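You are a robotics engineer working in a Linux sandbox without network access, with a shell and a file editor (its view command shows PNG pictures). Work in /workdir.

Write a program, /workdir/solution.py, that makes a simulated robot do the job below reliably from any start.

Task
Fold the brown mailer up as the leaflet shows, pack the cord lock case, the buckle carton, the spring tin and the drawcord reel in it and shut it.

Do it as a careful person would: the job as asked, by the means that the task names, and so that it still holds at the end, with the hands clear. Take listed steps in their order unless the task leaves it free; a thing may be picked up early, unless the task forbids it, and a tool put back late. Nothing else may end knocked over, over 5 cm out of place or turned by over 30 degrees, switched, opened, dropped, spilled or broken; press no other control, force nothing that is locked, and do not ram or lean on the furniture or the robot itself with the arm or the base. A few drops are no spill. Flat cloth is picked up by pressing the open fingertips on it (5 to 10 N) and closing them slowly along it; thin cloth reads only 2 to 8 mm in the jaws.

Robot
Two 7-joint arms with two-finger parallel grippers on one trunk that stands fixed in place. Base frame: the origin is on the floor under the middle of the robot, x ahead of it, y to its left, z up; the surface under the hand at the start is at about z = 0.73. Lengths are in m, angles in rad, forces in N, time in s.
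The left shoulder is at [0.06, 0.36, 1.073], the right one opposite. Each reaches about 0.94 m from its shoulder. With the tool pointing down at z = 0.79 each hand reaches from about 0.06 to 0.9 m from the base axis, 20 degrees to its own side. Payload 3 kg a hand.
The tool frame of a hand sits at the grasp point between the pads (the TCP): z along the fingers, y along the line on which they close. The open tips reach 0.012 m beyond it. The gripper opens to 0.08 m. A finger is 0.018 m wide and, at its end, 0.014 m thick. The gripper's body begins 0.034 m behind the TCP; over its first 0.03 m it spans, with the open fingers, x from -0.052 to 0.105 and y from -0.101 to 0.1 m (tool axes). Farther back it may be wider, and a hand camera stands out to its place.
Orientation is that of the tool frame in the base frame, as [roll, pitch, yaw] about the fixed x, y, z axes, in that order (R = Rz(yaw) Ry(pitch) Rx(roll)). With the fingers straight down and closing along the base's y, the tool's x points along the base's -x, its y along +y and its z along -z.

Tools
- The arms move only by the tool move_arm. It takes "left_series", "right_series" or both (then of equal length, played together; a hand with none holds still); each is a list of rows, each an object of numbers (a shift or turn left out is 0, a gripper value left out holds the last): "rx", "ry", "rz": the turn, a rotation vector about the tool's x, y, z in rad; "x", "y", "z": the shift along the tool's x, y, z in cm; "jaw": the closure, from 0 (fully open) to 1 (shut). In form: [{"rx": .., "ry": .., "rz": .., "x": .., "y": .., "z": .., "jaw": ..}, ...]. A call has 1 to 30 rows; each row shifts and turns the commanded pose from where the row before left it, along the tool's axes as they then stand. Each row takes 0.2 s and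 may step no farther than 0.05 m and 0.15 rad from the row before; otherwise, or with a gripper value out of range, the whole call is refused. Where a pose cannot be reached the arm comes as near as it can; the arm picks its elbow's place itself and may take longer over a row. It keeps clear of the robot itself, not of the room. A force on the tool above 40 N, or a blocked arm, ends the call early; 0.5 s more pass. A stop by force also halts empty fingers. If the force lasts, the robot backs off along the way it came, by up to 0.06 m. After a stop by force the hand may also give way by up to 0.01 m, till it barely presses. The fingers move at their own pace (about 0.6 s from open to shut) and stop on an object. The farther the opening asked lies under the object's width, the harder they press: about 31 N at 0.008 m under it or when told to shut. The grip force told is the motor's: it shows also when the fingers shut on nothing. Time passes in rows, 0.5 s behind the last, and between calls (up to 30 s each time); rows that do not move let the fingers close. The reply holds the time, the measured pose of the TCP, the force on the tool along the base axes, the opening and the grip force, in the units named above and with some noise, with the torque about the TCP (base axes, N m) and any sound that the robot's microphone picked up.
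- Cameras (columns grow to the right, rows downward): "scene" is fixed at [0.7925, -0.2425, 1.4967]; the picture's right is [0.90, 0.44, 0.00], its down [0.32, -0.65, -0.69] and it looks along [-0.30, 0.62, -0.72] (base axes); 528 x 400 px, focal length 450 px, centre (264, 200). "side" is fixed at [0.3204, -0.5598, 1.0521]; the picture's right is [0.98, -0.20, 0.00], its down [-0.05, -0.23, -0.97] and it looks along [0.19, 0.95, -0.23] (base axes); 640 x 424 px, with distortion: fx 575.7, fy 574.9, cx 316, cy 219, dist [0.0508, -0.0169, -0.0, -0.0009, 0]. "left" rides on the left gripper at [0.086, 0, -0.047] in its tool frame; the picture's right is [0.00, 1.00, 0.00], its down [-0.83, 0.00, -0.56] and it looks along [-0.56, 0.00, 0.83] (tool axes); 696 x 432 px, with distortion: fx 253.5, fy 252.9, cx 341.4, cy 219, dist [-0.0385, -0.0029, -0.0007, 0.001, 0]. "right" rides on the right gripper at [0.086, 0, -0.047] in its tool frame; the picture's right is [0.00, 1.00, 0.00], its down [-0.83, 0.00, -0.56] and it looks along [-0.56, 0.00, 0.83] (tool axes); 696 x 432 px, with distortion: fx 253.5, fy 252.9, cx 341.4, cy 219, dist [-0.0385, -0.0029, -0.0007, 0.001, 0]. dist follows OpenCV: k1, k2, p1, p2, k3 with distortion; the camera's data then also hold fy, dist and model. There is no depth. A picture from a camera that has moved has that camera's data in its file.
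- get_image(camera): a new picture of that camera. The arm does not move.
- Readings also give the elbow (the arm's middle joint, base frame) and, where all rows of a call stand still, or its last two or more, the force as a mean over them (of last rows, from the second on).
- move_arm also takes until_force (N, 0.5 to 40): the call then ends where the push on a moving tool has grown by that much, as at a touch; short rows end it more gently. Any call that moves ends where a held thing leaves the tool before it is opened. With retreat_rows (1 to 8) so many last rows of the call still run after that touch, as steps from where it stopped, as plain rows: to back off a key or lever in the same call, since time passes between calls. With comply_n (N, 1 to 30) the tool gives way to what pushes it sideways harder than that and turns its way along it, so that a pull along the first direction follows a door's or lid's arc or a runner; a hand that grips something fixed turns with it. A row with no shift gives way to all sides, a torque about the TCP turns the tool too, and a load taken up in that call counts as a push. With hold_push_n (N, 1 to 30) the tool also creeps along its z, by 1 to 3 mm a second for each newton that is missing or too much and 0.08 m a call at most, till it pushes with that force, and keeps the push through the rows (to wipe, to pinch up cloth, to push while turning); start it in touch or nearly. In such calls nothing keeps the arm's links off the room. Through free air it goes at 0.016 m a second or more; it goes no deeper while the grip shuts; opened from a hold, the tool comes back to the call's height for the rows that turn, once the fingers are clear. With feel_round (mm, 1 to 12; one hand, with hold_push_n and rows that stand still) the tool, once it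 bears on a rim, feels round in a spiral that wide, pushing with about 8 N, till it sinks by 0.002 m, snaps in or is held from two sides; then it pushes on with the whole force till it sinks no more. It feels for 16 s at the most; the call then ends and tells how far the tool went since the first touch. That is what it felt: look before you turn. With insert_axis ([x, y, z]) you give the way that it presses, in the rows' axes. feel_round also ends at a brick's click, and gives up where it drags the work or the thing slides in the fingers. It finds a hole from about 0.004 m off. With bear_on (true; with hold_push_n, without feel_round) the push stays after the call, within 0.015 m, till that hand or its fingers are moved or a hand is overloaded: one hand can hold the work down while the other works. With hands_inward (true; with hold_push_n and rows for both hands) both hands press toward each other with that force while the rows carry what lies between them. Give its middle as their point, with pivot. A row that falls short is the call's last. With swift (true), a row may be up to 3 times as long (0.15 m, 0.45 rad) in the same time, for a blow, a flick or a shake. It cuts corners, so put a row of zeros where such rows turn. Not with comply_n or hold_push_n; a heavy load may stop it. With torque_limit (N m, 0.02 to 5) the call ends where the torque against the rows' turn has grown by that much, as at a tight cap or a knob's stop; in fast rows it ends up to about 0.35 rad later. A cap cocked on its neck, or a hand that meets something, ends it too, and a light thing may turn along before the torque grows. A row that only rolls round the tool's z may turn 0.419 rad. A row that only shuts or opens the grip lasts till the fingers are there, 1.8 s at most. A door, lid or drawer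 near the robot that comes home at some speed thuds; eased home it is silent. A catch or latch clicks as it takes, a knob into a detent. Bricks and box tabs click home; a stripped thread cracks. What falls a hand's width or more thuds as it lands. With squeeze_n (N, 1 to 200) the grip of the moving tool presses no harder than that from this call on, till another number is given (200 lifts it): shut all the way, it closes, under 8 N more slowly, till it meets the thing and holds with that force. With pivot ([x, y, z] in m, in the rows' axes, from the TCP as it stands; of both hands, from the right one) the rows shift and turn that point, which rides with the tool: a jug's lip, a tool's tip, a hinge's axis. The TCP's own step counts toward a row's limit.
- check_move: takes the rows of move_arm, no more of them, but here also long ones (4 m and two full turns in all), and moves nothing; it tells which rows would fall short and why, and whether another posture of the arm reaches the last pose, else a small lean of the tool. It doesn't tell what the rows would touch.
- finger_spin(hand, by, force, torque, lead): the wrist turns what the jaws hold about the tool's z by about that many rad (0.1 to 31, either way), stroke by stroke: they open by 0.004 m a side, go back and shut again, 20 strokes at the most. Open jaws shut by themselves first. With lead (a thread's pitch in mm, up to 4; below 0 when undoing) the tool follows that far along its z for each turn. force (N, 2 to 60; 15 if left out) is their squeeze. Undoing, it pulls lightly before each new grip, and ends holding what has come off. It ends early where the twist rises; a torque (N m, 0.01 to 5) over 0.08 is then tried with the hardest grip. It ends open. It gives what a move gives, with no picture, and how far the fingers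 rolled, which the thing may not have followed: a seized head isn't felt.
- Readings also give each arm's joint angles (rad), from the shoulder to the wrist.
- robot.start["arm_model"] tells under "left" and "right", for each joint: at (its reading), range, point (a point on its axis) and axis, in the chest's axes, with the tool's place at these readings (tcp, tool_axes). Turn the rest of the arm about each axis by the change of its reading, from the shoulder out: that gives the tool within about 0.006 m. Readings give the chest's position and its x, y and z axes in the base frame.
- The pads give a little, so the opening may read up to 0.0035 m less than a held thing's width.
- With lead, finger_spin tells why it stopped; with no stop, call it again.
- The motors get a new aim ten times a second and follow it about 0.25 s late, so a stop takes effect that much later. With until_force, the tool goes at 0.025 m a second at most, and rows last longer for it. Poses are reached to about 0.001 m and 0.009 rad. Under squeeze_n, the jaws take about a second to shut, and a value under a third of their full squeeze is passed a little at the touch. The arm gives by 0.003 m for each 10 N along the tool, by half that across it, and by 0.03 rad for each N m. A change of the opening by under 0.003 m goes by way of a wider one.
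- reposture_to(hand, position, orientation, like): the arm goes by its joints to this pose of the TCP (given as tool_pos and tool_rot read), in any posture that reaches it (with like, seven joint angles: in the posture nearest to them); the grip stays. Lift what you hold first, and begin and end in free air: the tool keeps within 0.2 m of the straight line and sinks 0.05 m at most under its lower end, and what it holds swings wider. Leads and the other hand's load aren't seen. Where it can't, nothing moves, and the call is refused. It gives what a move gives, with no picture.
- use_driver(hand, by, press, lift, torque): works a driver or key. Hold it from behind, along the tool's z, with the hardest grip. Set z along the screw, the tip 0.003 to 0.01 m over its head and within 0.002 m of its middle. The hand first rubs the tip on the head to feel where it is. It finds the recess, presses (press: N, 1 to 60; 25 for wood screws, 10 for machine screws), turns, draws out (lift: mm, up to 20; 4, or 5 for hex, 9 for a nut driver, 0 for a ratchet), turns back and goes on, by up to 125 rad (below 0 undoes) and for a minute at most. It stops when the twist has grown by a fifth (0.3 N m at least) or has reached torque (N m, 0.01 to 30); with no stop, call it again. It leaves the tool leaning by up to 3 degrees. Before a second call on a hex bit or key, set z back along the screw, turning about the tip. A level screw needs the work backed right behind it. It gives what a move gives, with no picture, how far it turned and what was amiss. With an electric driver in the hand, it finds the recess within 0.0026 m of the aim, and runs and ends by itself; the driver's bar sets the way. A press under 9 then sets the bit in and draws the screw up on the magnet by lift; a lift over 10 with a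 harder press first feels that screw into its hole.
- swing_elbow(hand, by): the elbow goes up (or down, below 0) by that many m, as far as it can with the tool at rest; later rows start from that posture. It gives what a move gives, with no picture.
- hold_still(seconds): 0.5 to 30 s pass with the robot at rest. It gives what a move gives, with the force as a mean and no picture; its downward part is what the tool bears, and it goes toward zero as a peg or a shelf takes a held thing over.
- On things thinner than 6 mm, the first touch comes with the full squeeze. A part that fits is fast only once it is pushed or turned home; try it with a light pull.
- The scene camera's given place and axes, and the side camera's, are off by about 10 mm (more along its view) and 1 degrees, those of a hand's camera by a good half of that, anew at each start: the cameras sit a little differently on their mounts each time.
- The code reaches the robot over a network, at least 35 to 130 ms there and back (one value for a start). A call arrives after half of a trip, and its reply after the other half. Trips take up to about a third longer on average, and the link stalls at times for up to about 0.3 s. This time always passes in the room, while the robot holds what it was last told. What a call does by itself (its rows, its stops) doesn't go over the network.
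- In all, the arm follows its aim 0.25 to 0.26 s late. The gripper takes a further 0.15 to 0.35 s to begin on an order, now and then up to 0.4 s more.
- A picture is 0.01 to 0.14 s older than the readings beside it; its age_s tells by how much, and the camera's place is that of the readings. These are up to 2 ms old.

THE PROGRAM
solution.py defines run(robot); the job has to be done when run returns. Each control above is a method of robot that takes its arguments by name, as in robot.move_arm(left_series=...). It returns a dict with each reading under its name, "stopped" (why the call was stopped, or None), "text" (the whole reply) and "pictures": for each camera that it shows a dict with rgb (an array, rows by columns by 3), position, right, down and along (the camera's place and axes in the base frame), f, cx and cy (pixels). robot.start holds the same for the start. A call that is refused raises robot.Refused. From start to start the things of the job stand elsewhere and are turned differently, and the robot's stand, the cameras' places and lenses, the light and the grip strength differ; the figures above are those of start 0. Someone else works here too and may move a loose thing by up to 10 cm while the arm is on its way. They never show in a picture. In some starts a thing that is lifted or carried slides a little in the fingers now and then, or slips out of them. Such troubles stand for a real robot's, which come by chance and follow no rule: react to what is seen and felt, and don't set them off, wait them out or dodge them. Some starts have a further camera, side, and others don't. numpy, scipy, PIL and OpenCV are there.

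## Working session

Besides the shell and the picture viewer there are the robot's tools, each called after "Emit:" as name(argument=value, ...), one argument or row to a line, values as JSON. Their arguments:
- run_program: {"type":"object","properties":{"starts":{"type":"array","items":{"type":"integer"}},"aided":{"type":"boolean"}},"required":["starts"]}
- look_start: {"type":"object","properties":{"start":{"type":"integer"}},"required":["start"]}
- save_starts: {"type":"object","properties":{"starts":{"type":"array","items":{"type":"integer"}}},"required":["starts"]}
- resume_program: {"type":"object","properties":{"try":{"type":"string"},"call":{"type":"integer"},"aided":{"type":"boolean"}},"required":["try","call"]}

Start 0 reads:
clock: 0.0
left_tool_pos: [0.393, 0.5448, 1.0617]
left_tool_rot: [-3.142, 0.0, -3.142]
left_ft_force: [0.7, 0.5, -0.5]
left_ft_torque: [-0.05, 0.0, 0.02]
left_width: 0.0798
left_finger_force: 0.0
left_joint angles: [-0.508, -0.506, 0.002, 2.601, 0.002, 1.047, -0.508]
left_elbow: [-0.0116, 0.3207, 1.3885]
right_tool_pos: [0.4822, 0.0525, 1.001]
right_tool_rot: [3.141, 0.0, 3.141]
right_ft_force: [0.0, 0.2, -0.2]
right_ft_torque: [0.01, 0.0, 0.01]
right_width: 0.08
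right_finger_force: 0.1
right_joint angles: [0.693, 0.199, 0.084, 2.0, -0.021, 0.944, 0.787]
right_elbow: [0.1659, -0.2631, 1.3701]
chest position: [-0.0001, -0.0002, 1.073]
chest axes: [[1.0, 0.0, 0.0], [0.0, 1.0, 0.0], [0.0, 0.0, 1.0]]
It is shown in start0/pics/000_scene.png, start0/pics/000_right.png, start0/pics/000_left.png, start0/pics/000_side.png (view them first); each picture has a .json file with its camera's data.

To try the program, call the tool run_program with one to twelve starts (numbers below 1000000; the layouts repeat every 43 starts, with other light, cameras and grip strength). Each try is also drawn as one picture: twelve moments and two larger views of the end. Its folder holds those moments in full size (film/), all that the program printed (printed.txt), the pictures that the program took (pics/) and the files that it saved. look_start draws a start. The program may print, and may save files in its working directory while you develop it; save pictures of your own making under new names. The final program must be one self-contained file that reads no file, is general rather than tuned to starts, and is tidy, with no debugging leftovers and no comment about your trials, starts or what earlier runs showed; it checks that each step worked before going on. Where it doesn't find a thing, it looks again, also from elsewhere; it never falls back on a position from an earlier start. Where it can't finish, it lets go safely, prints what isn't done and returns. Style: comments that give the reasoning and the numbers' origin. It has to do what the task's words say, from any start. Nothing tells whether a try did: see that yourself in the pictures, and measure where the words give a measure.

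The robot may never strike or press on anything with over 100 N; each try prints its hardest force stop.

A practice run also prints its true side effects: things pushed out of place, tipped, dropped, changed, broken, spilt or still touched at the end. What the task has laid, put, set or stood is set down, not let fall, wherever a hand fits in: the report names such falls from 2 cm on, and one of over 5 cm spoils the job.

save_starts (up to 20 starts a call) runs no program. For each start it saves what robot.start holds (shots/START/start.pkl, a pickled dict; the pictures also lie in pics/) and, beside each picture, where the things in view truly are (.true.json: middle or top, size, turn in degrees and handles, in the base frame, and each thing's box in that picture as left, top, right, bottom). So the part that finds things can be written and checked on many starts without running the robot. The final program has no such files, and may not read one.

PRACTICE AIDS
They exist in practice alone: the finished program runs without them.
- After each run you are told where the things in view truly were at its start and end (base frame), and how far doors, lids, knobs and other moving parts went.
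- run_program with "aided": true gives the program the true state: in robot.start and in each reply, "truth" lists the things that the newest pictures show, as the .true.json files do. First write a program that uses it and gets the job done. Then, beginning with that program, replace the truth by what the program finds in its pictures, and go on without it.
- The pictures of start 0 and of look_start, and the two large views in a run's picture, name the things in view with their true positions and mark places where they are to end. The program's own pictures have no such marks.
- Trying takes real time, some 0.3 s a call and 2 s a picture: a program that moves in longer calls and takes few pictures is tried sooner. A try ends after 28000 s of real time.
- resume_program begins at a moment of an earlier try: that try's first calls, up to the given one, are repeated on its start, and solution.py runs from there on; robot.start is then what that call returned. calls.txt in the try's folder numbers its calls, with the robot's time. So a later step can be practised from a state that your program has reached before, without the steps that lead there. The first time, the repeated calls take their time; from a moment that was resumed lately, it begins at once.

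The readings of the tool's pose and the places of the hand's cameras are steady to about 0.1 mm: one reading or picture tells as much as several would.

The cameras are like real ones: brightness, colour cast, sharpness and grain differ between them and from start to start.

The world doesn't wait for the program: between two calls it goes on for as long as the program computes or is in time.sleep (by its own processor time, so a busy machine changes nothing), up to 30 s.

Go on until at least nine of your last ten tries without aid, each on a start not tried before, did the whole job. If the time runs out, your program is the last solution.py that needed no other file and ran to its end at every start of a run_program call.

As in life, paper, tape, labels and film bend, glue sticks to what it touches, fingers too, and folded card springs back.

```bash
cd /workdir; ls -laR . | head -60; cat start0/pics/*.json | head -150; nproc; free -g; python3 -V
```

```text
.:
total 16
drwxr-xr-x  4 agent agent 4096 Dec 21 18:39 .
drwxr-xr-x 22 root  root  4096 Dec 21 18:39 ..
drwxr-xr-x  2 agent agent 4096 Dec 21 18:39 pics
drwxr-xr-x  3 agent agent 4096 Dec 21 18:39 start0

./pics:
total 8
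drwxr-xr-x 2 agent agent 4096 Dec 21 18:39 .
drwxr-xr-x 4 agent agent 4096 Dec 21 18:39 ..

./start0:
total 12
drwxr-xr-x 3 agent agent 4096 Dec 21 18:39 .
drwxr-xr-x 4 agent agent 4096 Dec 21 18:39 ..
drwxr-xr-x 2 agent agent 4096 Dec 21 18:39 pics

./start0/pics:
total 1400
drwxr-xr-x 2 agent agent   4096 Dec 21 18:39 .
drwxr-xr-x 3 agent agent   4096 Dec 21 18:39 ..
-rw-r--r-- 1 agent agent    271 Jan  1  1970 000_left.json
-rw-r--r-- 1 agent agent 369939 Jan  1  1970 000_left.png
-rw-r--r-- 1 agent agent    270 Jan  1  1970 000_right.json
-rw-r--r-- 1 agent agent 376899 Jan  1  1970 000_right.png
-rw-r--r-- 1 agent agent    198 Jan  1  1970 000_scene.json
-rw-r--r-- 1 agent agent 293251 Jan  1  1970 000_scene.png
-rw-r--r-- 1 agent agent    274 Jan  1  1970 000_side.json
-rw-r--r-- 1 agent agent 357544 Jan  1  1970 000_side.png
{"position": [0.3066, 0.5446, 1.1095], "right": [0.0002, 1.0, 0.0012], "down": [0.8265, -0.0007, 0.563], "along": [0.563, 0.0008, -0.8265], "f": 253.5, "cx": 341.4, "cy": 219.0, "fy": 252.9, "dist": [-0.0385, -0.0029, -0.0007, 0.001, 0], "model": "radial", "age_s": 0.02}{"position": [0.3969, 0.0522, 1.0488], "right": [-0.0, 1.0, 0.0009], "down": [0.8264, -0.0006, 0.563], "along": [0.563, 0.0007, -0.8264], "f": 253.5, "cx": 341.4, "cy": 219.0, "fy": 252.9, "dist": [-0.0385, -0.0029, -0.0007, 0.001, 0], "model": "radial", "age_s": 0.046}{"position": [0.7925, -0.2425, 1.4967], "right": [0.8993, 0.4374, 0.0], "down": [0.3151, -0.6479, -0.6935], "along": [-0.3033, 0.6236, -0.7205], "f": 450.2, "cx": 264.0, "cy": 200.0, "age_s": 0.044}{"position": [0.3204, -0.5598, 1.0521], "right": [0.9804, -0.1968, 0.0], "down": [-0.0455, -0.2265, -0.973], "along": [0.1915, 0.9539, -0.231], "f": 575.7, "cx": 316.0, "cy": 219.0, "fy": 574.9, "dist": [0.0508, -0.0169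, -0.0, -0.0009, 0], "model": "radial", "age_s": 0.048}2
               total        used        free      shared  buff/cache   available
Mem:               3           0           3           0           0           3
Swap:              0           0           0
Python 3.13.15
```

View /workdir/start0/pics/000_scene.png

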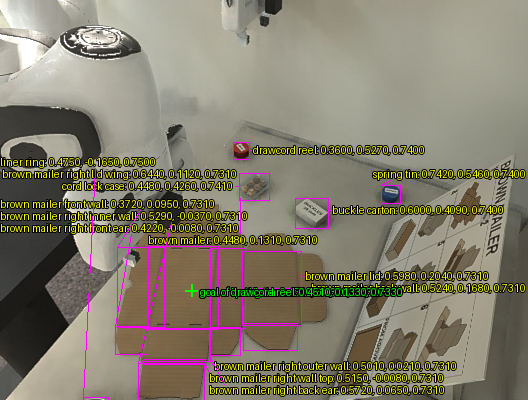

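View /workdir/start0/pics/000_right.png

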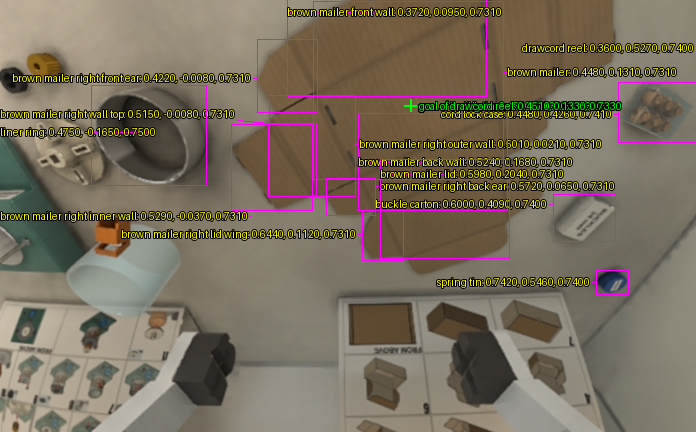

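View /workdir/start0/pics/000_left.png

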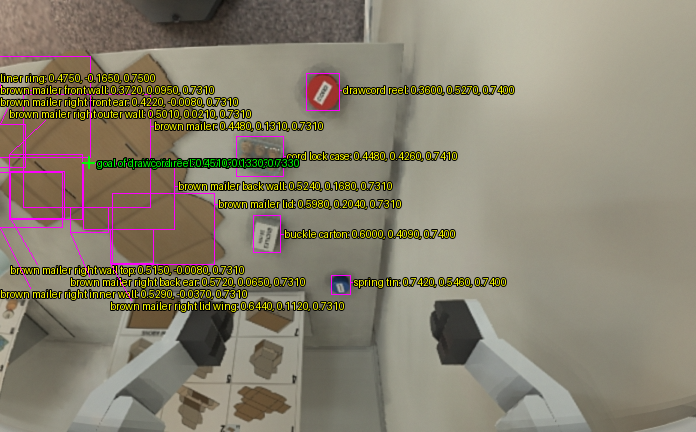

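View /workdir/start0/pics/000_side.png

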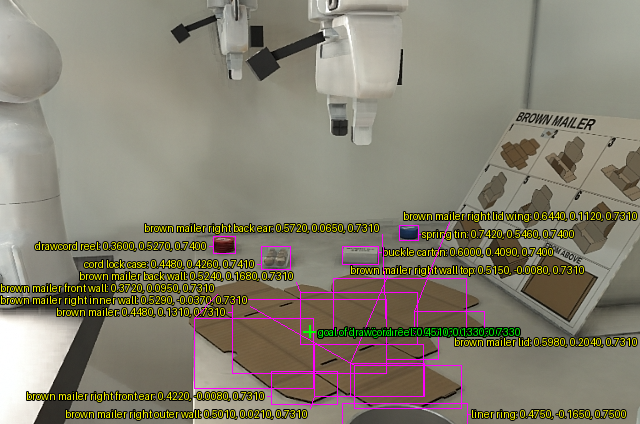

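Emit:
save_starts(
  starts=[0,1,2,3,4,5,6,7,8,9,10,11,12,13,14,15,16,17,18,19],
)

```text
shots/0: start.pkl, pics/000_scene.true.json, pics/000_right.true.json, pics/000_left.true.json, pics/000_side.true.json
shots/1: start.pkl, pics/000_scene.true.json, pics/000_right.true.json, pics/000_left.true.json, pics/000_side.true.json
shots/2: start.pkl, pics/000_scene.true.json, pics/000_right.true.json, pics/000_left.true.json, pics/000_side.true.json
shots/3: start.pkl, pics/000_scene.true.json, pics/000_right.true.json, pics/000_left.true.json, pics/000_side.true.json
shots/4: start.pkl, pics/000_scene.true.json, pics/000_right.true.json, pics/000_left.true.json, pics/000_side.true.json
shots/5: start.pkl, pics/000_scene.true.json, pics/000_right.true.json, pics/000_left.true.json, pics/000_side.true.json
shots/6: start.pkl, pics/000_scene.true.json, pics/000_right.true.json, pics/000_left.true.json, pics/000_side.true.json
shots/7: start.pkl, pics/000_scene.true.json, pics/000_right.true.json, pics/000_left.true.json, pics/000_side.true.json
shots/8: start.pkl, pics/000_scene.true.json, pics/000_right.true.json, pics/000_left.true.json, pics/000_side.true.json
shots/9: start.pkl, pics/000_scene.true.json, pics/000_right.true.json, pics/000_left.true.json, pics/000_side.true.json
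shots/10: start.pkl, pics/000_scene.true.json, pics/000_right.true.json, pics/000_left.true.json, pics/000_side.true.json
shots/11: start.pkl, pics/000_scene.true.json, pics/000_right.true.json, pics/000_left.true.json, pics/000_side.true.json
shots/12: start.pkl, pics/000_scene.true.json, pics/000_right.true.json, pics/000_left.true.json, pics/000_side.true.json
shots/13: start.pkl, pics/000_scene.true.json, pics/000_right.true.json, pics/000_left.true.json, pics/000_side.true.json
shots/14: start.pkl, pics/000_scene.true.json, pics/000_right.true.json, pics/000_left.true.json, pics/000_side.true.json
shots/15: start.pkl, pics/000_scene.true.json, pics/000_right.true.json, pics/000_left.true.json, pics/000_side.true.json
shots/16: start.pkl, pics/000_scene.true.json, pics/000_right.true.json, pics/000_left.true.json, pics/000_side.true.json
shots/17: start.pkl, pics/000_scene.true.json, pics/000_right.true.json, pics/000_left.true.json, pics/000_side.true.json
shots/18: start.pkl, pics/000_scene.true.json, pics/000_right.true.json, pics/000_left.true.json, pics/000_side.true.json
shots/19: start.pkl, pics/000_scene.true.json, pics/000_right.true.json, pics/000_left.true.json, pics/000_side.true.json
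```

```bash
cd /workdir; ls -R shots | head -40; cat shots/0/pics/*scene*.true.json; python3 -c "
import pickle
d=pickle.load(open('shots/0/start.pkl','rb'))
for k,v in d.items():
    if k!='pictures': print(k, ':', v)
"; pip list 2>/dev/null
```

```text
shots:
0
1
10
11
12
13
14
15
16
17
18
19
2
3
4
5
6
7
8
9

shots/0:
pics
start.pkl

shots/0/pics:
000_left.json
000_left.png
000_left.true.json
000_right.json
000_right.png
000_right.true.json
000_scene.json
000_scene.png
000_scene.true.json
000_side.json
000_side.png
000_side.true.json

{"time_s": 0.0, "things": [{"name": "brown mailer", "centre": [0.448, 0.131, 0.731], "size": [0.186, 0.111, 0.003], "yaw": -64.0, "tilt": 0, "foot_top_z": [0.73, 0.733], "box": [148, 246, 218, 329]}, {"name": "cord lock case", "centre": [0.448, 0.426, 0.741], "size": [0.064, 0.044, 0.022], "yaw": 75.0, "tilt": 0, "foot_top_z": [0.73, 0.752], "box": [239, 173, 269, 200]}, {"name": "brown mailer inside", "top": [0.451, 0.133, 0.733], "size": [0.142, 0.084], "yaw": -64.0}, {"name": "buckle carton", "centre": [0.6, 0.409, 0.74], "size": [0.062, 0.04, 0.021], "yaw": -19.0, "tilt": 0, "foot_top_z": [0.73, 0.751], "box": [295, 198, 328, 228]}, {"name": "spring tin", "centre": [0.742, 0.546, 0.74], "size": [0.041, 0.041, 0.02], "yaw": 11.0, "tilt": 0, "foot_top_z": [0.73, 0.75], "box": [381, 185, 400, 203]}, {"name": "drawcord reel", "centre": [0.36, 0.527, 0.74], "size": [0.042, 0.042, 0.021], "yaw": 147.0, "tilt": 0, "foot_top_z": [0.73, 0.751], "box": [233, 142, 249, 159]}, {"name": "brown mailer right outer wall", "centre": [0.501, 0.021, 0.731], "moves": "turns", "axis": [-0.9, -0.44, 0.0], "pivot": [0.488, 0.047, 0.731], "now": -0.0, "shut_open": [90.0, 0.0], "box": [141, 328, 210, 361]}, {"name": "brown mailer right wall top", "centre":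 [0.515, -0.008, 0.731], "moves": "turns", "axis": [-0.9, -0.44, 0.0], "pivot": [0.513, -0.005, 0.731], "now": 0.0, "shut_open": [90.0, 0.0], "box": [143, 359, 205, 364]}, {"name": "brown mailer right front ear", "centre": [0.422, -0.008, 0.731], "handles": [[0.434, -0.023, 0.731]], "moves": "turns", "axis": [-0.9, -0.44, 0.0], "pivot": [0.41, 0.013, 0.731], "now": -0.0, "shut_open": [90.0, 0.0], "box": [115, 326, 147, 354]}, {"name": "brown mailer right back ear", "centre": [0.572, 0.065, 0.731], "handles": [[0.577, 0.046, 0.731]], "moves": "turns", "axis": [-0.9, -0.44, 0.0], "pivot": [0.563, 0.088, 0.731], "now": 0.0, "shut_open": [90.0, 0.0], "box": [209, 327, 240, 355]}, {"name": "brown mailer right inner wall", "centre": [0.529, -0.037, 0.731], "handles": [[0.538, -0.055, 0.731]], "moves": "turns", "axis": [-0.9, -0.44, 0.0], "pivot": [0.516, -0.011, 0.731], "now": 0.0, "shut_open": [90.0, 0.0], "box": [138, 363, 204, 400]}, {"name": "brown mailer front wall", "centre": [0.372, 0.095, 0.731], "moves": "turns", "axis": [-0.44, 0.9, 0.0], "pivot": [0.398, 0.107, 0.731], "now": 0.0, "shut_open": [90.0, 0.0], "box": [117, 247, 164, 327]}, {"name": "brown mailer back wall", "centre": [0.524, 0.168, 0.731], "moves": "turns", "axis": [0.44, -0.9, 0.0], "pivot": [0.497, 0.156, 0.731], "now": -0.0, "shut_open": [90.0, 0.0], "box": [210, 248, 245, 328]}, {"name": "brown mailer right lid wing", "centre": [0.644, 0.112, 0.731], "handles": [[0.663, 0.099, 0.731]], "moves": "turns", "axis": [-0.9, -0.44, 0.0], "pivot": [0.632, 0.13, 0.731], "now": 0.0, "shut_open": [90.0, 0.0], "box": [243, 323, 297, 350]}, {"name": "brown mailer lid", "centre": [0.598, 0.204, 0.731], "moves": "turns", "axis": [0.44, -0.9, 0.0], "pivot": [0.55, 0.181, 0.731], "now": -0.0, "shut_open": [90.0, 0.0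], "box": [242, 251, 301, 325]}, {"name": "liner ring", "centre": [0.475, -0.165, 0.75], "size": [0.1, 0.1, 0.04], "yaw": -90.0, "tilt": 0, "foot_top_z": [0.73, 0.77], "box": [83, 397, 108, 400]}]}stopped : None
text : clock: 0.0
left_tool_pos: [0.393, 0.5448, 1.0617]
left_tool_rot: [-3.142, 0.0, -3.142]
left_ft_force: [0.7, 0.5, -0.5]
left_ft_torque: [-0.05, 0.0, 0.02]
left_width: 0.0798
left_finger_force: 0.0
left_joint angles: [-0.508, -0.506, 0.002, 2.601, 0.002, 1.047, -0.508]
left_elbow: [-0.0116, 0.3207, 1.3885]
right_tool_pos: [0.4822, 0.0525, 1.001]
right_tool_rot: [3.141, 0.0, 3.141]
right_ft_force: [0.0, 0.2, -0.2]
right_ft_torque: [0.01, 0.0, 0.01]
right_width: 0.08
right_finger_force: 0.1
right_joint angles: [0.693, 0.199, 0.084, 2.0, -0.021, 0.944, 0.787]
right_elbow: [0.1659, -0.2631, 1.3701]
chest position: [-0.0001, -0.0002, 1.073]
chest axes: [[1.0, 0.0, 0.0], [0.0, 1.0, 0.0], [0.0, 0.0, 1.0]]
clock : 0.0
left_tool_pos : [0.393, 0.5448, 1.0617]
left_tool_rot : [-3.142, 0.0, -3.142]
left_ft_force : [0.7, 0.5, -0.5]
left_ft_torque : [-0.05, 0.0, 0.02]
left_width : 0.0798
left_finger_force : 0.0
left_joint angles : [-0.508, -0.506, 0.002, 2.601, 0.002, 1.047, -0.508]
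left_elbow : [-0.0116, 0.3207, 1.3885]
right_tool_pos : [0.4822, 0.0525, 1.001]
right_tool_rot : [3.141, 0.0, 3.141]
right_ft_force : [0.0, 0.2, -0.2]
right_ft_torque : [0.01, 0.0, 0.01]
right_width : 0.08
right_finger_force : 0.1
right_joint angles : [0.693, 0.199, 0.084, 2.0, -0.021, 0.944, 0.787]
right_elbow : [0.1659, -0.2631, 1.3701]
chest position : [-0.0001, -0.0002, 1.073]
chest axes : [[1.0, 0.0, 0.0], [0.0, 1.0, 0.0], [0.0, 0.0, 1.0]]
arm_model : {'left': {'at': [-0.50859, -0.5058, 0.00192, 2.60037, 0.00105, 1.0472, -0.50754], 'range': [[-2.86234, 2.86234], [-1.72788, 1.72788], [-2.86234, 2.86234], [0.10472, 3.03687], [-2.86234, 2.86234], [-0.57596, 3.12414], [-3.64774, 2.07694]], 'point': [[0.06, 0.36, 0.0], [0.06, 0.36, 0.0], [-0.0737, 0.2855, 0.2764], [-0.0106, 0.3205, 0.3164], [0.3161, 0.502, 0.1958], [0.3161, 0.502, 0.1958], [0.393, 0.5448, 0.0888]], 'axis': [[0.0, 0.0, -1.0], [-0.4869, 0.8735, 0.0], [0.4232, 0.2359, -0.8748], [-0.4855, 0.8742, 0.0009], [-0.7568, -0.4208, 0.5001], [-0.4859, 0.874, 0.0], [0.0001, 0.0, 1.0]], 'slides': [False, False, False, False, False, False, False], 'tcp': [0.393, 0.5448, -0.0112], 'tool_axes': [[-1.0, 0.0001, 0.0001], [0.0001, 1.0, 0.0], [-0.0001, 0.0, -1.0]]}, 'right': {'at': [0.69377, 0.19879, 0.08378, 1.99997, -0.02042, 0.94352, 0.78784], 'range': [[-2.86234, 2.86234], [-1.72788, 1.72788], [-2.86234, 2.86234], [0.10472, 3.03687], [-2.86234, 2.86234], [-0.57596, 3.12414], [-3.64774, 2.07694]], 'point': [[0.06, -0.36, 0.0], [0.06, -0.36, 0.0], [0.108, -0.3201, 0.3098], [0.1655, -0.2633, 0.2935], [0.4202, -0.0098, 0.135], [0.4202, -0.0098, 0.135], [0.4823, 0.0526, 0.028]], 'axis': [[0.0, 0.0, 1.0], [-0.6394, 0.7689, 0.0], [0.1518, 0.1263, 0.9803], [-0.7002, 0.7137, 0.0165], [0.5712, 0.5739, -0.5869], [-0.7088, 0.7054, 0.0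], [0.0, 0.0001, -1.0]], 'slides': [False, False, False, False, False, False, False], 'tcp': [0.4823, 0.0526, -0.072], 'tool_axes': [[-1.0, 0.0, 0.0], [0.0, 1.0, 0.0001], [0.0, 0.0001, -1.0]]}}
```

Emit:
save_starts(
  starts=[20,21,22,23,24,25,26,27,28,29,30,31,32,33,34,35,36,37,38,39],
)

```text
shots/20: start.pkl, pics/000_scene.true.json, pics/000_right.true.json, pics/000_left.true.json, pics/000_side.true.json
shots/21: start.pkl, pics/000_scene.true.json, pics/000_right.true.json, pics/000_left.true.json, pics/000_side.true.json
shots/22: start.pkl, pics/000_scene.true.json, pics/000_right.true.json, pics/000_left.true.json, pics/000_side.true.json
shots/23: start.pkl, pics/000_scene.true.json, pics/000_right.true.json, pics/000_left.true.json, pics/000_side.true.json
shots/24: start.pkl, pics/000_scene.true.json, pics/000_right.true.json, pics/000_left.true.json, pics/000_side.true.json
shots/25: start.pkl, pics/000_scene.true.json, pics/000_right.true.json, pics/000_left.true.json, pics/000_side.true.json
shots/26: start.pkl, pics/000_scene.true.json, pics/000_right.true.json, pics/000_left.true.json, pics/000_side.true.json
shots/27: start.pkl, pics/000_scene.true.json, pics/000_right.true.json, pics/000_left.true.json, pics/000_side.true.json
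shots/28: start.pkl, pics/000_scene.true.json, pics/000_right.true.json, pics/000_left.true.json, pics/000_side.true.json
shots/29: start.pkl, pics/000_scene.true.json, pics/000_right.true.json, pics/000_left.true.json, pics/000_side.true.json
shots/30: start.pkl, pics/000_scene.true.json, pics/000_right.true.json, pics/000_left.true.json, pics/000_side.true.json
shots/31: start.pkl, pics/000_scene.true.json, pics/000_right.true.json, pics/000_left.true.json, pics/000_side.true.json
shots/32: start.pkl, pics/000_scene.true.json, pics/000_right.true.json, pics/000_left.true.json, pics/000_side.true.json
shots/33: start.pkl, pics/000_scene.true.json, pics/000_right.true.json, pics/000_left.true.json, pics/000_side.true.json
shots/34: start.pkl, pics/000_scene.true.json, pics/000_right.true.json, pics/000_left.true.json, pics/000_side.true.json
shots/35: start.pkl, pics/000_scene.true.json, pics/000_right.true.json, pics/000_left.true.json, pics/000_side.true.json
shots/36: start.pkl, pics/000_scene.true.json, pics/000_right.true.json, pics/000_left.true.json, pics/000_side.true.json
shots/37: start.pkl, pics/000_scene.true.json, pics/000_right.true.json, pics/000_left.true.json, pics/000_side.true.json
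shots/38: start.pkl, pics/000_scene.true.json, pics/000_right.true.json, pics/000_left.true.json, pics/000_side.true.json
shots/39: start.pkl, pics/000_scene.true.json, pics/000_right.true.json, pics/000_left.true.json, pics/000_side.true.json
```

```bash
cd /workdir; python3 -c "
import cv2,numpy as np
print(cv2.__version__)
ims=[]
for s in range(12):
    ims.append(cv2.imread(f'shots/{s}/pics/000_scene.png'))
print([i.shape for i in ims])
ims=[cv2.resize(i,(528,400)) for i in ims]
cv2.imwrite('/tmp/m.png',np.vstack([np.hstack(ims[i*3:i*3+3]) for i in range(4)]))
"; python3 -c "import scipy,numpy;print(scipy.__version__,numpy.__version__)"; python3 -c "import mujoco" ; python3 -c "import matplotlib"; which gcc g++
```

```text
4.12.0
[(400, 528, 3), (400, 528, 3), (400, 528, 3), (400, 528, 3), (400, 528, 3), (400, 528, 3), (400, 528, 3), (400, 528, 3), (400, 528, 3), (400, 528, 3), (400, 528, 3), (400, 528, 3)]
1.16.1 2.3.5Traceback (most recent call last):
  File "<string>", line 1, in <module>
    import matplotlib
ModuleNotFoundError: No module named 'matplotlib'
which: no gcc in (/usr/local/sbin:/usr/local/bin:/usr/sbin:/usr/bin:/sbin:/bin)
which: no g++ in (/usr/local/sbin:/usr/local/bin:/usr/sbin:/usr/bin:/sbin:/bin)
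```

View /tmp/m.png

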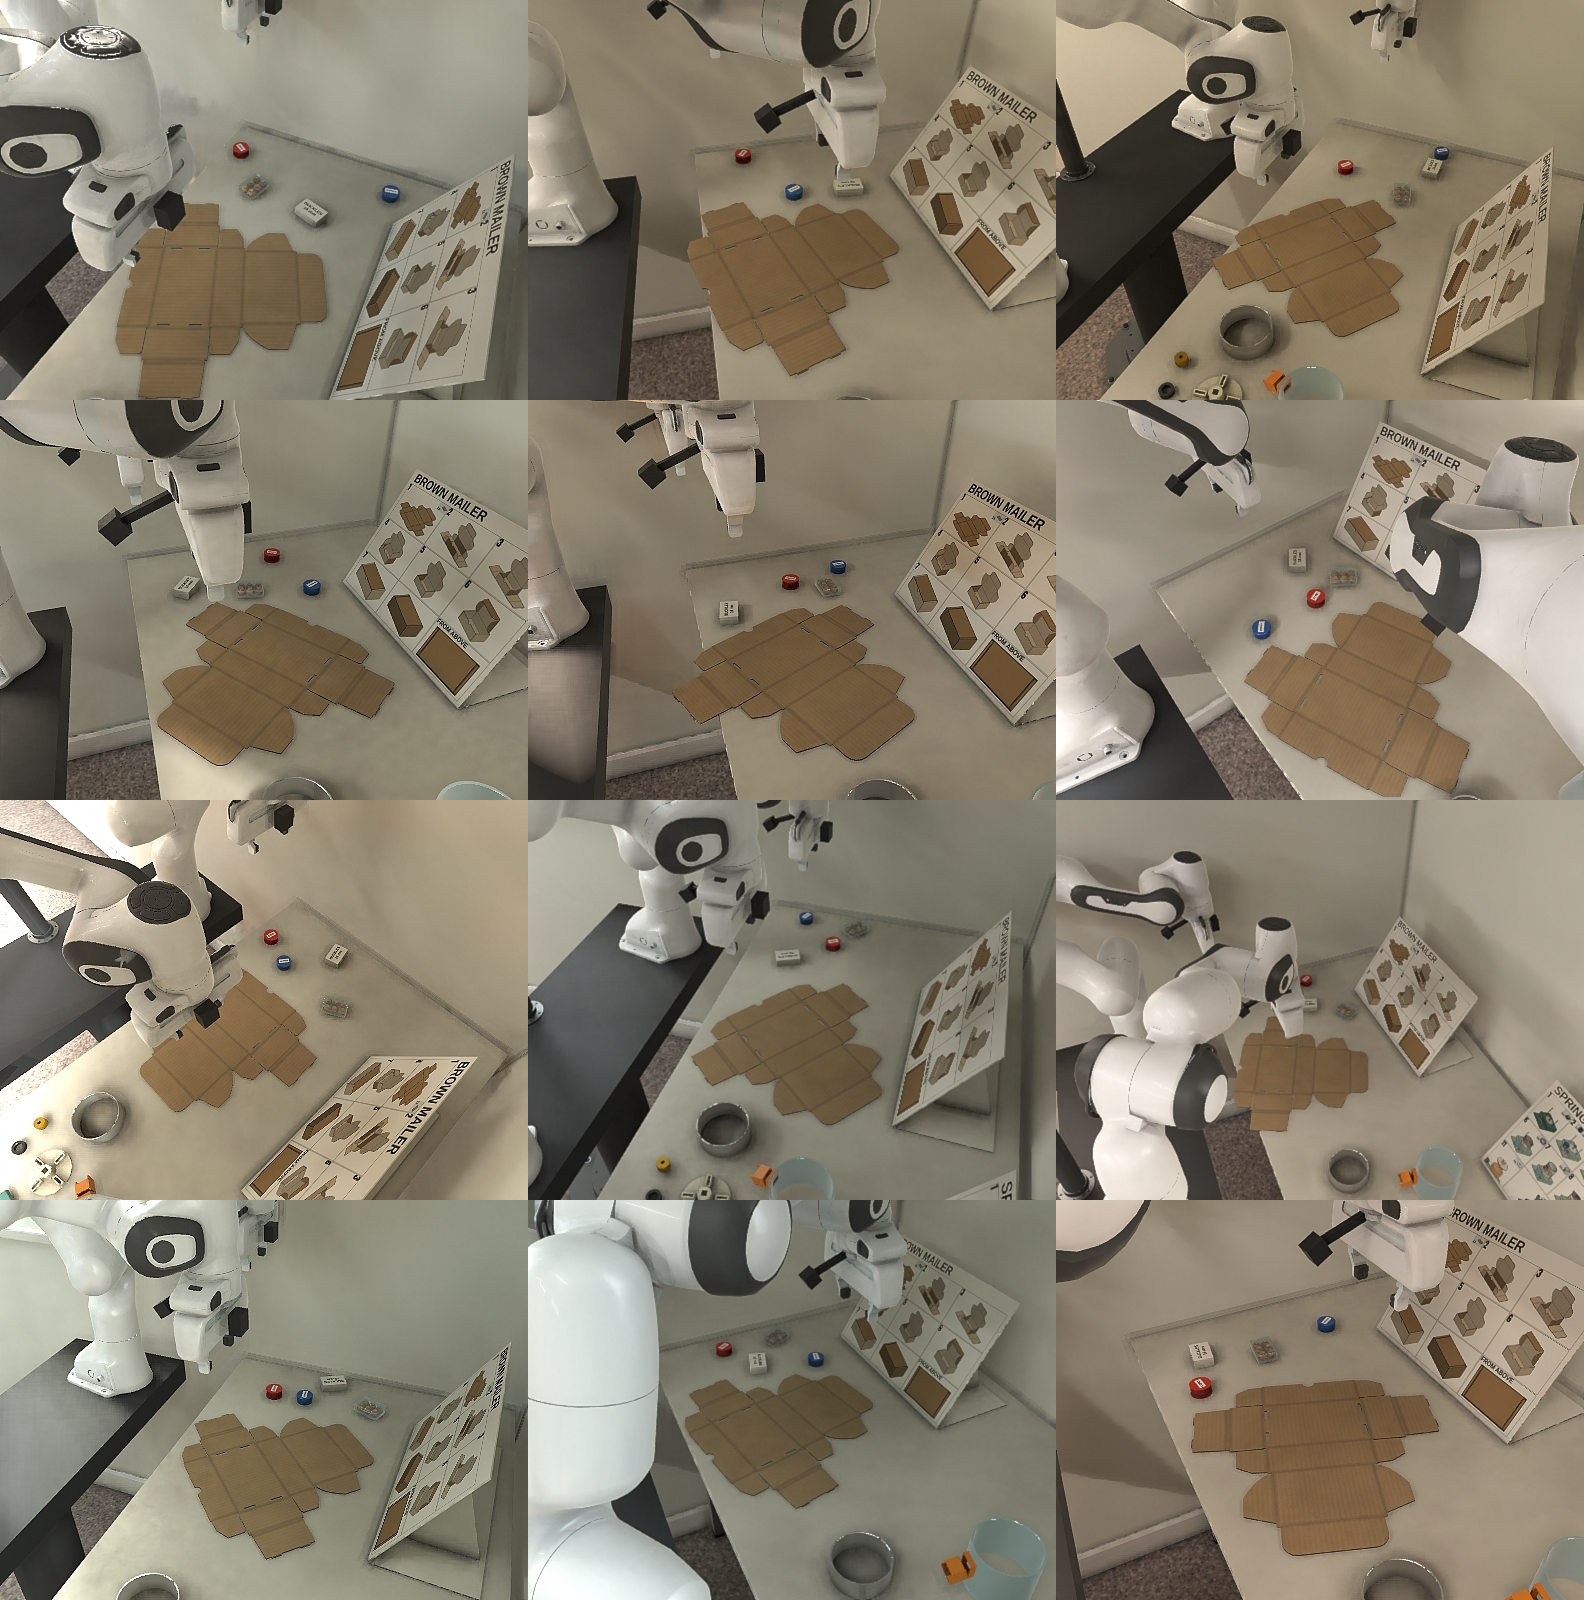

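Emit:
save_starts(
  starts=[40,41,42],
)

```text
shots/40: start.pkl, pics/000_scene.true.json, pics/000_right.true.json, pics/000_left.true.json, pics/000_side.true.json
shots/41: start.pkl, pics/000_scene.true.json, pics/000_right.true.json, pics/000_left.true.json, pics/000_side.true.json
shots/42: start.pkl, pics/000_scene.true.json, pics/000_right.true.json, pics/000_left.true.json, pics/000_side.true.json
```

```bash
cd /workdir; cat > /tmp/summ.py <<'E'
import json,glob,pickle,numpy as np
names=set()
for s in range(43):
    th={}
    for f in glob.glob(f'shots/{s}/pics/*.true.json'):
        for t in json.load(open(f))['things']: th[t['name']]=t
    names|=set(th)
    m=th['brown mailer']
    d=pickle.load(open(f'shots/{s}/start.pkl','rb'))
    print(s,m['centre'],m['size'],m['yaw'],th.get('brown mailer inside',{}).get('size'),'|',*[ (th[n]['centre'][:2],th[n]['yaw']) if n in th else None for n in ['cord lock case','buckle carton','spring tin','drawcord reel','liner ring']], list(d['pictures']))
print(names)
for s in range(0,43,3):
    th={}
    for f in glob.glob(f'shots/{s}/pics/*.true.json'):
        for t in json.load(open(f))['things']: th[t['name']]=t
    d=pickle.load(open(f'shots/{s}/start.pkl','rb'))
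    print(s,[th[n]['size'] if n in th else None for n in ['cord lock case','buckle carton','spring tin','drawcord reel']], d['left_tool_pos'],d['right_tool_pos'],d['chest position'],d['arm_model']['left']['point'][0],d['arm_model']['right']['point'][0], d['pictures']['left']['rgb'].shape,d['pictures']['left']['f'])
E
python3 /tmp/summ.py
```

```text
0 [0.448, 0.131, 0.731] [0.186, 0.111, 0.003] -64.0 [0.142, 0.084] | ([0.448, 0.426], 75.0) ([0.6, 0.409], -19.0) ([0.742, 0.546], 11.0) ([0.36, 0.527], 147.0) ([0.475, -0.165], -90.0) ['scene', 'right', 'left', 'side']
1 [0.407, 0.123, 0.731] [0.186, 0.111, 0.003] -76.0 [0.142, 0.084] | ([0.71, 0.515], -104.0) ([0.647, 0.332], 173.0) ([0.52, 0.343], -155.0) ([0.427, 0.523], 56.0) None ['scene', 'right', 'left', 'side']
2 [0.51, 0.026, 0.731] [0.186, 0.111, 0.003] -126.0 [0.142, 0.084] | ([0.656, 0.269], 107.0) ([0.695, 0.405], 92.0) ([0.697, 0.487], -139.0) ([0.482, 0.315], 57.0) None ['scene', 'right', 'left', 'side']
3 [0.573, 0.222, 0.731] [0.186, 0.111, 0.003] 127.0 [0.142, 0.084] | ([0.57, 0.44], 166.0) ([0.432, 0.491], 53.0) ([0.711, 0.405], -156.0) ([0.668, 0.574], 146.0) ([0.475, -0.115], -90.0) ['scene', 'right', 'left', 'side']
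4 [0.5, 0.119, 0.731] [0.186, 0.111, 0.003] -157.0 [0.142, 0.084] | ([0.672, 0.325], -88.0) ([0.426, 0.284], 79.0) ([0.731, 0.405], -178.0) ([0.593, 0.369], 145.0) None ['scene', 'right', 'left', 'side']
5 [0.419, 0.108, 0.731] [0.186, 0.111, 0.003] -68.0 [0.142, 0.084] | ([0.624, 0.379], -35.0) ([0.571, 0.492], 54.0) ([0.387, 0.368], 53.0) ([0.531, 0.365], 25.0) ([0.425, -0.165], -90.0) ['scene', 'right', 'left', 'side']
6 [0.447, 0.231, 0.731] [0.186, 0.111, 0.003] -178.0 [0.142, 0.084] | ([0.598, 0.425], -151.0) ([0.493, 0.552], 103.0) ([0.407, 0.43], -126.0) ([0.317, 0.469], 81.0) None ['scene', 'right', 'left', 'side']
7 [0.448, 0.136, 0.731] [0.186, 0.111, 0.003] -129.0 [0.142, 0.084] | ([0.523, 0.563], -129.0) ([0.379, 0.383], -155.0) ([0.374, 0.572], -115.0) ([0.479, 0.475], -149.0) None ['scene', 'right', 'left', 'side']
8 [0.416, 0.18, 0.731] [0.186, 0.111, 0.003] -114.0 [0.142, 0.084] | ([0.704, 0.323], 119.0) ([0.596, 0.391], 163.0) ([0.56, 0.487], -5.0) ([0.635, 0.507], 32.0) None ['scene', 'right', 'left', 'side']
9 [0.499, 0.141, 0.731] [0.186, 0.111, 0.003] -46.0 [0.142, 0.084] | ([0.692, 0.453], -21.0) ([0.58, 0.527], -153.0) ([0.529, 0.442], -81.0) ([0.45, 0.439], -85.0) None ['scene', 'right', 'left', 'side']
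10 [0.393, 0.119, 0.731] [0.186, 0.111, 0.003] -79.0 [0.142, 0.084] | ([0.58, 0.456], 24.0) ([0.49, 0.357], -107.0) ([0.628, 0.312], 75.0) ([0.435, 0.455], -148.0) None ['scene', 'right', 'left', 'side']
11 [0.592, 0.103, 0.731] [0.186, 0.111, 0.003] 160.0 [0.142, 0.084] | ([0.595, 0.345], 85.0) ([0.473, 0.387], 83.0) ([0.76, 0.377], 35.0) ([0.438, 0.282], 97.0) None ['scene', 'right', 'left', 'side']
12 [0.372, 0.156, 0.731] [0.186, 0.111, 0.003] -92.0 [0.142, 0.084] | ([0.706, 0.538], 34.0) ([0.383, 0.535], 55.0) ([0.481, 0.478], 66.0) ([0.623, 0.358], -30.0) None ['scene', 'right', 'left', 'side']
13 [0.483, 0.067, 0.731] [0.186, 0.111, 0.003] -59.0 [0.142, 0.084] | ([0.648, 0.37], 87.0) ([0.767, 0.368], -1.0) ([0.507, 0.355], -108.0) ([0.461, 0.42], -178.0) ([0.525, -0.265], -90.0) ['scene', 'right', 'left', 'side']
14 [0.445, 0.042, 0.731] [0.186, 0.111, 0.003] -105.0 [0.142, 0.084] | ([0.594, 0.366], 161.0) ([0.603, 0.237], -28.0) ([0.689, 0.253], -149.0) ([0.462, 0.468], 38.0) None ['scene', 'right', 'left', 'side']
15 [0.559, 0.171, 0.731] [0.186, 0.111, 0.003] 37.0 [0.142, 0.084] | ([0.466, 0.496], 155.0) ([0.613, 0.51], -99.0) ([0.605, 0.43], 25.0) ([0.83, 0.433], 171.0) None ['scene', 'right', 'left', 'side']
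16 [0.457, 0.111, 0.731] [0.186, 0.111, 0.003] 151.0 [0.142, 0.084] | ([0.507, 0.41], 21.0) ([0.689, 0.282], -110.0) ([0.518, 0.323], 32.0) ([0.599, 0.362], -98.0) None ['scene', 'right', 'left', 'side']
17 [0.532, 0.079, 0.731] [0.186, 0.111, 0.003] -78.0 [0.142, 0.084] | ([0.432, 0.371], -41.0) ([0.791, 0.434], 77.0) ([0.58, 0.374], -37.0) ([0.639, 0.307], 178.0) None ['scene', 'right', 'left', 'side']
18 [0.334, 0.074, 0.731] [0.186, 0.111, 0.003] -91.0 [0.142, 0.084] | ([0.643, 0.242], -78.0) ([0.492, 0.298], -152.0) ([0.603, 0.522], -121.0) ([0.393, 0.359], -154.0) None ['scene', 'right', 'left', 'side']
19 [0.561, 0.145, 0.731] [0.186, 0.111, 0.003] -144.0 [0.142, 0.084] | ([0.465, 0.301], 65.0) ([0.482, 0.435], -161.0) ([0.508, 0.574], 131.0) ([0.777, 0.516], -62.0) None ['scene', 'right', 'left', 'side']
20 [0.464, 0.171, 0.731] [0.186, 0.111, 0.003] -118.0 [0.142, 0.084] | ([0.429, 0.438], -10.0) ([0.587, 0.532], 15.0) ([0.337, 0.357], 50.0) ([0.507, 0.45], 107.0) ([0.425, -0.165], -90.0) ['scene', 'right', 'left', 'side']
21 [0.497, 0.201, 0.731] [0.186, 0.111, 0.003] -149.0 [0.142, 0.084] | ([0.688, 0.492], -38.0) ([0.588, 0.514], 35.0) ([0.555, 0.43], -42.0) ([0.384, 0.467], 173.0) None ['scene', 'right', 'left', 'side']
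22 [0.48, 0.083, 0.731] [0.186, 0.111, 0.003] -106.0 [0.142, 0.084] | ([0.631, 0.322], 156.0) ([0.76, 0.282], -96.0) ([0.462, 0.352], 161.0) ([0.635, 0.397], -175.0) None ['scene', 'right', 'left', 'side']
23 [0.49, 0.133, 0.731] [0.186, 0.111, 0.003] -97.0 [0.142, 0.084] | ([0.788, 0.446], 107.0) ([0.537, 0.467], -138.0) ([0.616, 0.314], -76.0) ([0.692, 0.425], 172.0) None ['scene', 'right', 'left', 'side']
24 [0.426, 0.024, 0.731] [0.186, 0.111, 0.003] -117.0 [0.142, 0.084] | ([0.615, 0.202], -125.0) ([0.636, 0.389], 24.0) ([0.522, 0.327], 63.0) ([0.554, 0.403], -36.0) None ['scene', 'right', 'left', 'side']
25 [0.576, 0.192, 0.731] [0.186, 0.111, 0.003] -145.0 [0.142, 0.084] | ([0.604, 0.434], 59.0) ([0.492, 0.437], -101.0) ([0.669, 0.526], -33.0) ([0.418, 0.452], 98.0) ([0.525, -0.165], -90.0) ['scene', 'right', 'left', 'side']
26 [0.431, 0.149, 0.731] [0.186, 0.111, 0.003] -72.0 [0.142, 0.084] | ([0.448, 0.435], -64.0) ([0.725, 0.431], -8.0) ([0.614, 0.424], -54.0) ([0.695, 0.35], 105.0) None ['scene', 'right', 'left', 'side']
27 [0.461, 0.128, 0.731] [0.186, 0.111, 0.003] -147.0 [0.142, 0.084] | ([0.576, 0.405], 103.0) ([0.705, 0.43], -157.0) ([0.438, 0.526], 109.0) ([0.464, 0.341], 166.0) None ['scene', 'right', 'left', 'side']
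28 [0.497, 0.129, 0.731] [0.186, 0.111, 0.003] -98.0 [0.142, 0.084] | ([0.805, 0.358], -27.0) ([0.703, 0.344], 112.0) ([0.662, 0.425], 115.0) ([0.606, 0.29], -55.0) ([0.525, -0.265], -90.0) ['scene', 'right', 'left', 'side']
29 [0.566, 0.079, 0.731] [0.186, 0.111, 0.003] -153.0 [0.142, 0.084] | ([0.705, 0.359], 50.0) ([0.577, 0.421], -59.0) ([0.496, 0.293], 66.0) ([0.411, 0.261], -17.0) ([0.525, -0.265], -90.0) ['scene', 'right', 'left', 'side']
30 [0.456, 0.084, 0.731] [0.186, 0.111, 0.003] -53.0 [0.142, 0.084] | ([0.478, 0.472], 26.0) ([0.676, 0.452], -149.0) ([0.458, 0.327], -102.0) ([0.588, 0.461], 84.0) None ['scene', 'right', 'left', 'side']
31 [0.478, 0.167, 0.731] [0.186, 0.111, 0.003] -109.0 [0.142, 0.084] | ([0.567, 0.458], 35.0) ([0.443, 0.402], -32.0) ([0.836, 0.487], -15.0) ([0.682, 0.458], -93.0) None ['scene', 'right', 'left', 'side']
32 [0.492, 0.031, 0.731] [0.186, 0.111, 0.003] -87.0 [0.142, 0.084] | ([0.503, 0.357], 1.0) ([0.627, 0.461], 169.0) ([0.719, 0.369], -40.0) ([0.644, 0.325], 139.0) None ['scene', 'right', 'left', 'side']
33 [0.571, 0.129, 0.731] [0.186, 0.111, 0.003] -99.0 [0.142, 0.084] | ([0.45, 0.462], 117.0) ([0.74, 0.52], -62.0) ([0.596, 0.581], -74.0) ([0.556, 0.419], -71.0) ([0.525, -0.165], -90.0) ['scene', 'right', 'left', 'side']
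34 [0.552, 0.15, 0.731] [0.186, 0.111, 0.003] -81.0 [0.142, 0.084] | ([0.715, 0.408], 179.0) ([0.834, 0.501], 147.0) ([0.464, 0.41], 83.0) ([0.63, 0.496], -167.0) None ['scene', 'right', 'left', 'side']
35 [0.527, 0.053, 0.731] [0.186, 0.111, 0.003] -159.0 [0.142, 0.084] | ([0.5, 0.227], -84.0) ([0.573, 0.252], -70.0) ([0.682, 0.376], -75.0) ([0.66, 0.48], -85.0) None ['scene', 'right', 'left', 'side']
36 [0.588, 0.097, 0.731] [0.186, 0.111, 0.003] -178.0 [0.142, 0.084] | ([0.736, 0.363], -5.0) ([0.549, 0.342], -51.0) ([0.674, 0.283], 129.0) ([0.654, 0.428], 4.0) None ['scene', 'right', 'left', 'side']
37 [0.55, 0.13, 0.731] [0.186, 0.111, 0.003] -69.0 [0.142, 0.084] | ([0.598, 0.534], -162.0) ([0.697, 0.503], 7.0) ([0.605, 0.403], -105.0) ([0.473, 0.512], 123.0) None ['scene', 'right', 'left', 'side']
38 [0.539, 0.151, 0.731] [0.186, 0.111, 0.003] 162.0 [0.142, 0.084] | ([0.525, 0.417], 23.0) ([0.518, 0.508], -37.0) ([0.635, 0.416], 22.0) ([0.628, 0.304], 55.0) ([0.525, -0.215], -90.0) ['scene', 'right', 'left', 'side']
39 [0.427, 0.137, 0.731] [0.186, 0.111, 0.003] -32.0 [0.142, 0.084] | ([0.359, 0.392], -159.0) ([0.52, 0.576], 30.0) ([0.609, 0.483], 53.0) ([0.486, 0.461], 30.0) None ['scene', 'right', 'left', 'side']
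40 [0.438, 0.076, 0.731] [0.186, 0.111, 0.003] 142.0 [0.142, 0.084] | ([0.627, 0.276], 48.0) ([0.448, 0.331], 109.0) ([0.658, 0.4], -91.0) ([0.734, 0.387], 91.0) None ['scene', 'right', 'left', 'side']
41 [0.464, 0.125, 0.731] [0.186, 0.111, 0.003] 144.0 [0.142, 0.084] | ([0.532, 0.396], 33.0) ([0.669, 0.379], -20.0) ([0.634, 0.509], 148.0) ([0.37, 0.343], 13.0) None ['scene', 'right', 'left', 'side']
42 [0.49, 0.055, 0.731] [0.186, 0.111, 0.003] -160.0 [0.142, 0.084] | ([0.631, 0.285], 51.0) ([0.333, 0.331], -141.0) ([0.338, 0.249], -127.0) ([0.577, 0.503], 104.0) None ['scene', 'right', 'left', 'side']
{'cord lock case', 'brown mailer left inner wall', 'mailer leaflet', 'brown mailer left front ear', 'brown mailer right back ear', 'brown mailer', 'buckle carton', 'brown mailer lid', 'brown mailer left wall top', 'liner ring', 'brown mailer inside', 'brown mailer right lid wing', 'drawcord reel', 'brown mailer left outer wall', 'brown mailer back wall', 'brown mailer right front ear', 'spring tin', 'brown mailer right outer wall', 'brown mailer right inner wall', 'brown mailer right wall top', 'brown mailer front wall', 'brown mailer tuck flap', 'brown mailer left lid wing', 'brown mailer left back ear'}
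0 [[0.064, 0.044, 0.022], [0.062, 0.04, 0.021], [0.041, 0.041, 0.02], [0.042, 0.042, 0.021]] [0.393, 0.5448, 1.0617] [0.4822, 0.0525, 1.001] [-0.0001, -0.0002, 1.073] [0.06, 0.36, 0.0] [0.06, -0.36, 0.0] (432, 696, 3) 253.5
3 [[0.064, 0.044, 0.022], [0.062, 0.04, 0.021], [0.041, 0.041, 0.02], [0.042, 0.042, 0.021]] [0.3471, 0.3964, 1.0332] [0.4077, 0.048, 1.0579] [0.0001, -0.0, 1.073] [0.06, 0.36, 0.0] [0.06, -0.36, 0.0] (432, 696, 3) 253.5
6 [[0.064, 0.044, 0.022], [0.062, 0.04, 0.021], [0.041, 0.041, 0.02], [0.042, 0.042, 0.021]] [0.3154, 0.4626, 1.0726] [0.5091, 0.0944, 0.9931] [0.0, 0.0, 1.0729] [0.06, 0.36, 0.0] [0.06, -0.36, 0.0] (432, 696, 3) 253.5
9 [[0.064, 0.044, 0.022], [0.062, 0.04, 0.021], [0.041, 0.041, 0.02], [0.042, 0.042, 0.021]] [0.3854, 0.4799, 1.0725] [0.4776, 0.0839, 1.0639] [-0.0, -0.0, 1.0731] [0.06, 0.36, 0.0] [0.06, -0.36, 0.0] (432, 696, 3) 253.5
12 [[0.064, 0.044, 0.022], [0.062, 0.04, 0.021], [0.041, 0.041, 0.02], [0.042, 0.042, 0.021]] [0.377, 0.4424, 1.0073] [0.4826, 0.0495, 1.004] [-0.0001, -0.0, 1.073] [0.06, 0.36, 0.0] [0.06, -0.36, 0.0] (432, 696, 3) 253.5
15 [[0.064, 0.044, 0.022], [0.062, 0.04, 0.021], [0.041, 0.041, 0.02], [0.042, 0.042, 0.021]] [0.3208, 0.4647, 1.0725] [0.6065, 0.0408, 1.0499] [0.0, 0.0001, 1.073] [0.06, 0.36, 0.0] [0.06, -0.36, 0.0] (432, 696, 3) 253.5
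18 [[0.064, 0.044, 0.022], [0.062, 0.04, 0.021], [0.041, 0.041, 0.02], [0.042, 0.042, 0.021]] [0.2756, 0.3994, 1.0716] [0.4788, 0.0772, 1.0531] [0.0001, -0.0001, 1.073] [0.06, 0.36, 0.0] [0.06, -0.36, 0.0] (432, 696, 3) 253.5
21 [[0.064, 0.044, 0.022], [0.062, 0.04, 0.021], [0.041, 0.041, 0.02], [0.042, 0.042, 0.021]] [0.4172, 0.4847, 0.9849] [0.4828, 0.0469, 0.9875] [-0.0, 0.0, 1.0728] [0.06, 0.36, 0.0] [0.06, -0.36, 0.0] (432, 696, 3) 253.5
24 [[0.064, 0.044, 0.022], [0.062, 0.04, 0.021], [0.041, 0.041, 0.02], [0.042, 0.042, 0.021]] [0.4053, 0.3862, 1.007] [0.5669, 0.0136, 1.0042] [0.0001, -0.0, 1.0728] [0.06, 0.36, 0.0] [0.06, -0.36, 0.0] (432, 696, 3) 253.5
27 [[0.064, 0.044, 0.022], [0.062, 0.04, 0.021], [0.041, 0.041, 0.02], [0.042, 0.042, 0.021]] [0.3567, 0.4314, 1.0725] [0.6083, 0.0142, 0.9693] [0.0002, 0.0002, 1.073] [0.06, 0.36, 0.0] [0.06, -0.36, 0.0] (432, 696, 3) 253.5
30 [[0.064, 0.044, 0.022], [0.062, 0.04, 0.021], [0.041, 0.041, 0.02], [0.042, 0.042, 0.021]] [0.3676, 0.4497, 1.0724] [0.4783, 0.0799, 0.9784] [-0.0, -0.0001, 1.0729] [0.06, 0.36, 0.0] [0.06, -0.36, 0.0] (432, 696, 3) 253.5
33 [[0.064, 0.044, 0.022], [0.062, 0.04, 0.021], [0.041, 0.041, 0.02], [0.042, 0.042, 0.021]] [0.4199, 0.5271, 0.9814] [0.409, 0.0372, 1.0476] [-0.0, 0.0002, 1.0731] [0.06, 0.36, 0.0] [0.06, -0.36, 0.0] (432, 696, 3) 253.5
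36 [[0.064, 0.044, 0.022], [0.062, 0.04, 0.021], [0.041, 0.041, 0.02], [0.042, 0.042, 0.021]] [0.3679, 0.422, 1.0187] [0.4841, 0.0314, 0.9923] [0.0, 0.0, 1.073] [0.06, 0.36, 0.0] [0.06, -0.36, 0.0] (432, 696, 3) 253.5
39 [[0.064, 0.044, 0.022], [0.062, 0.04, 0.021], [0.041, 0.041, 0.02], [0.042, 0.042, 0.021]] [0.388, 0.4828, 1.0296] [0.4806, 0.0673, 1.0079] [0.0001, 0.0, 1.073] [0.06, 0.36, 0.0] [0.06, -0.36, 0.0] (432, 696, 3) 253.5
42 [[0.064, 0.044, 0.022], [0.062, 0.04, 0.021], [0.041, 0.041, 0.02], [0.042, 0.042, 0.021]] [0.3415, 0.4434, 1.0725] [0.6116, -0.0279, 0.973] [0.0001, -0.0, 1.0731] [0.06, 0.36, 0.0] [0.06, -0.36, 0.0] (432, 696, 3) 253.5
```

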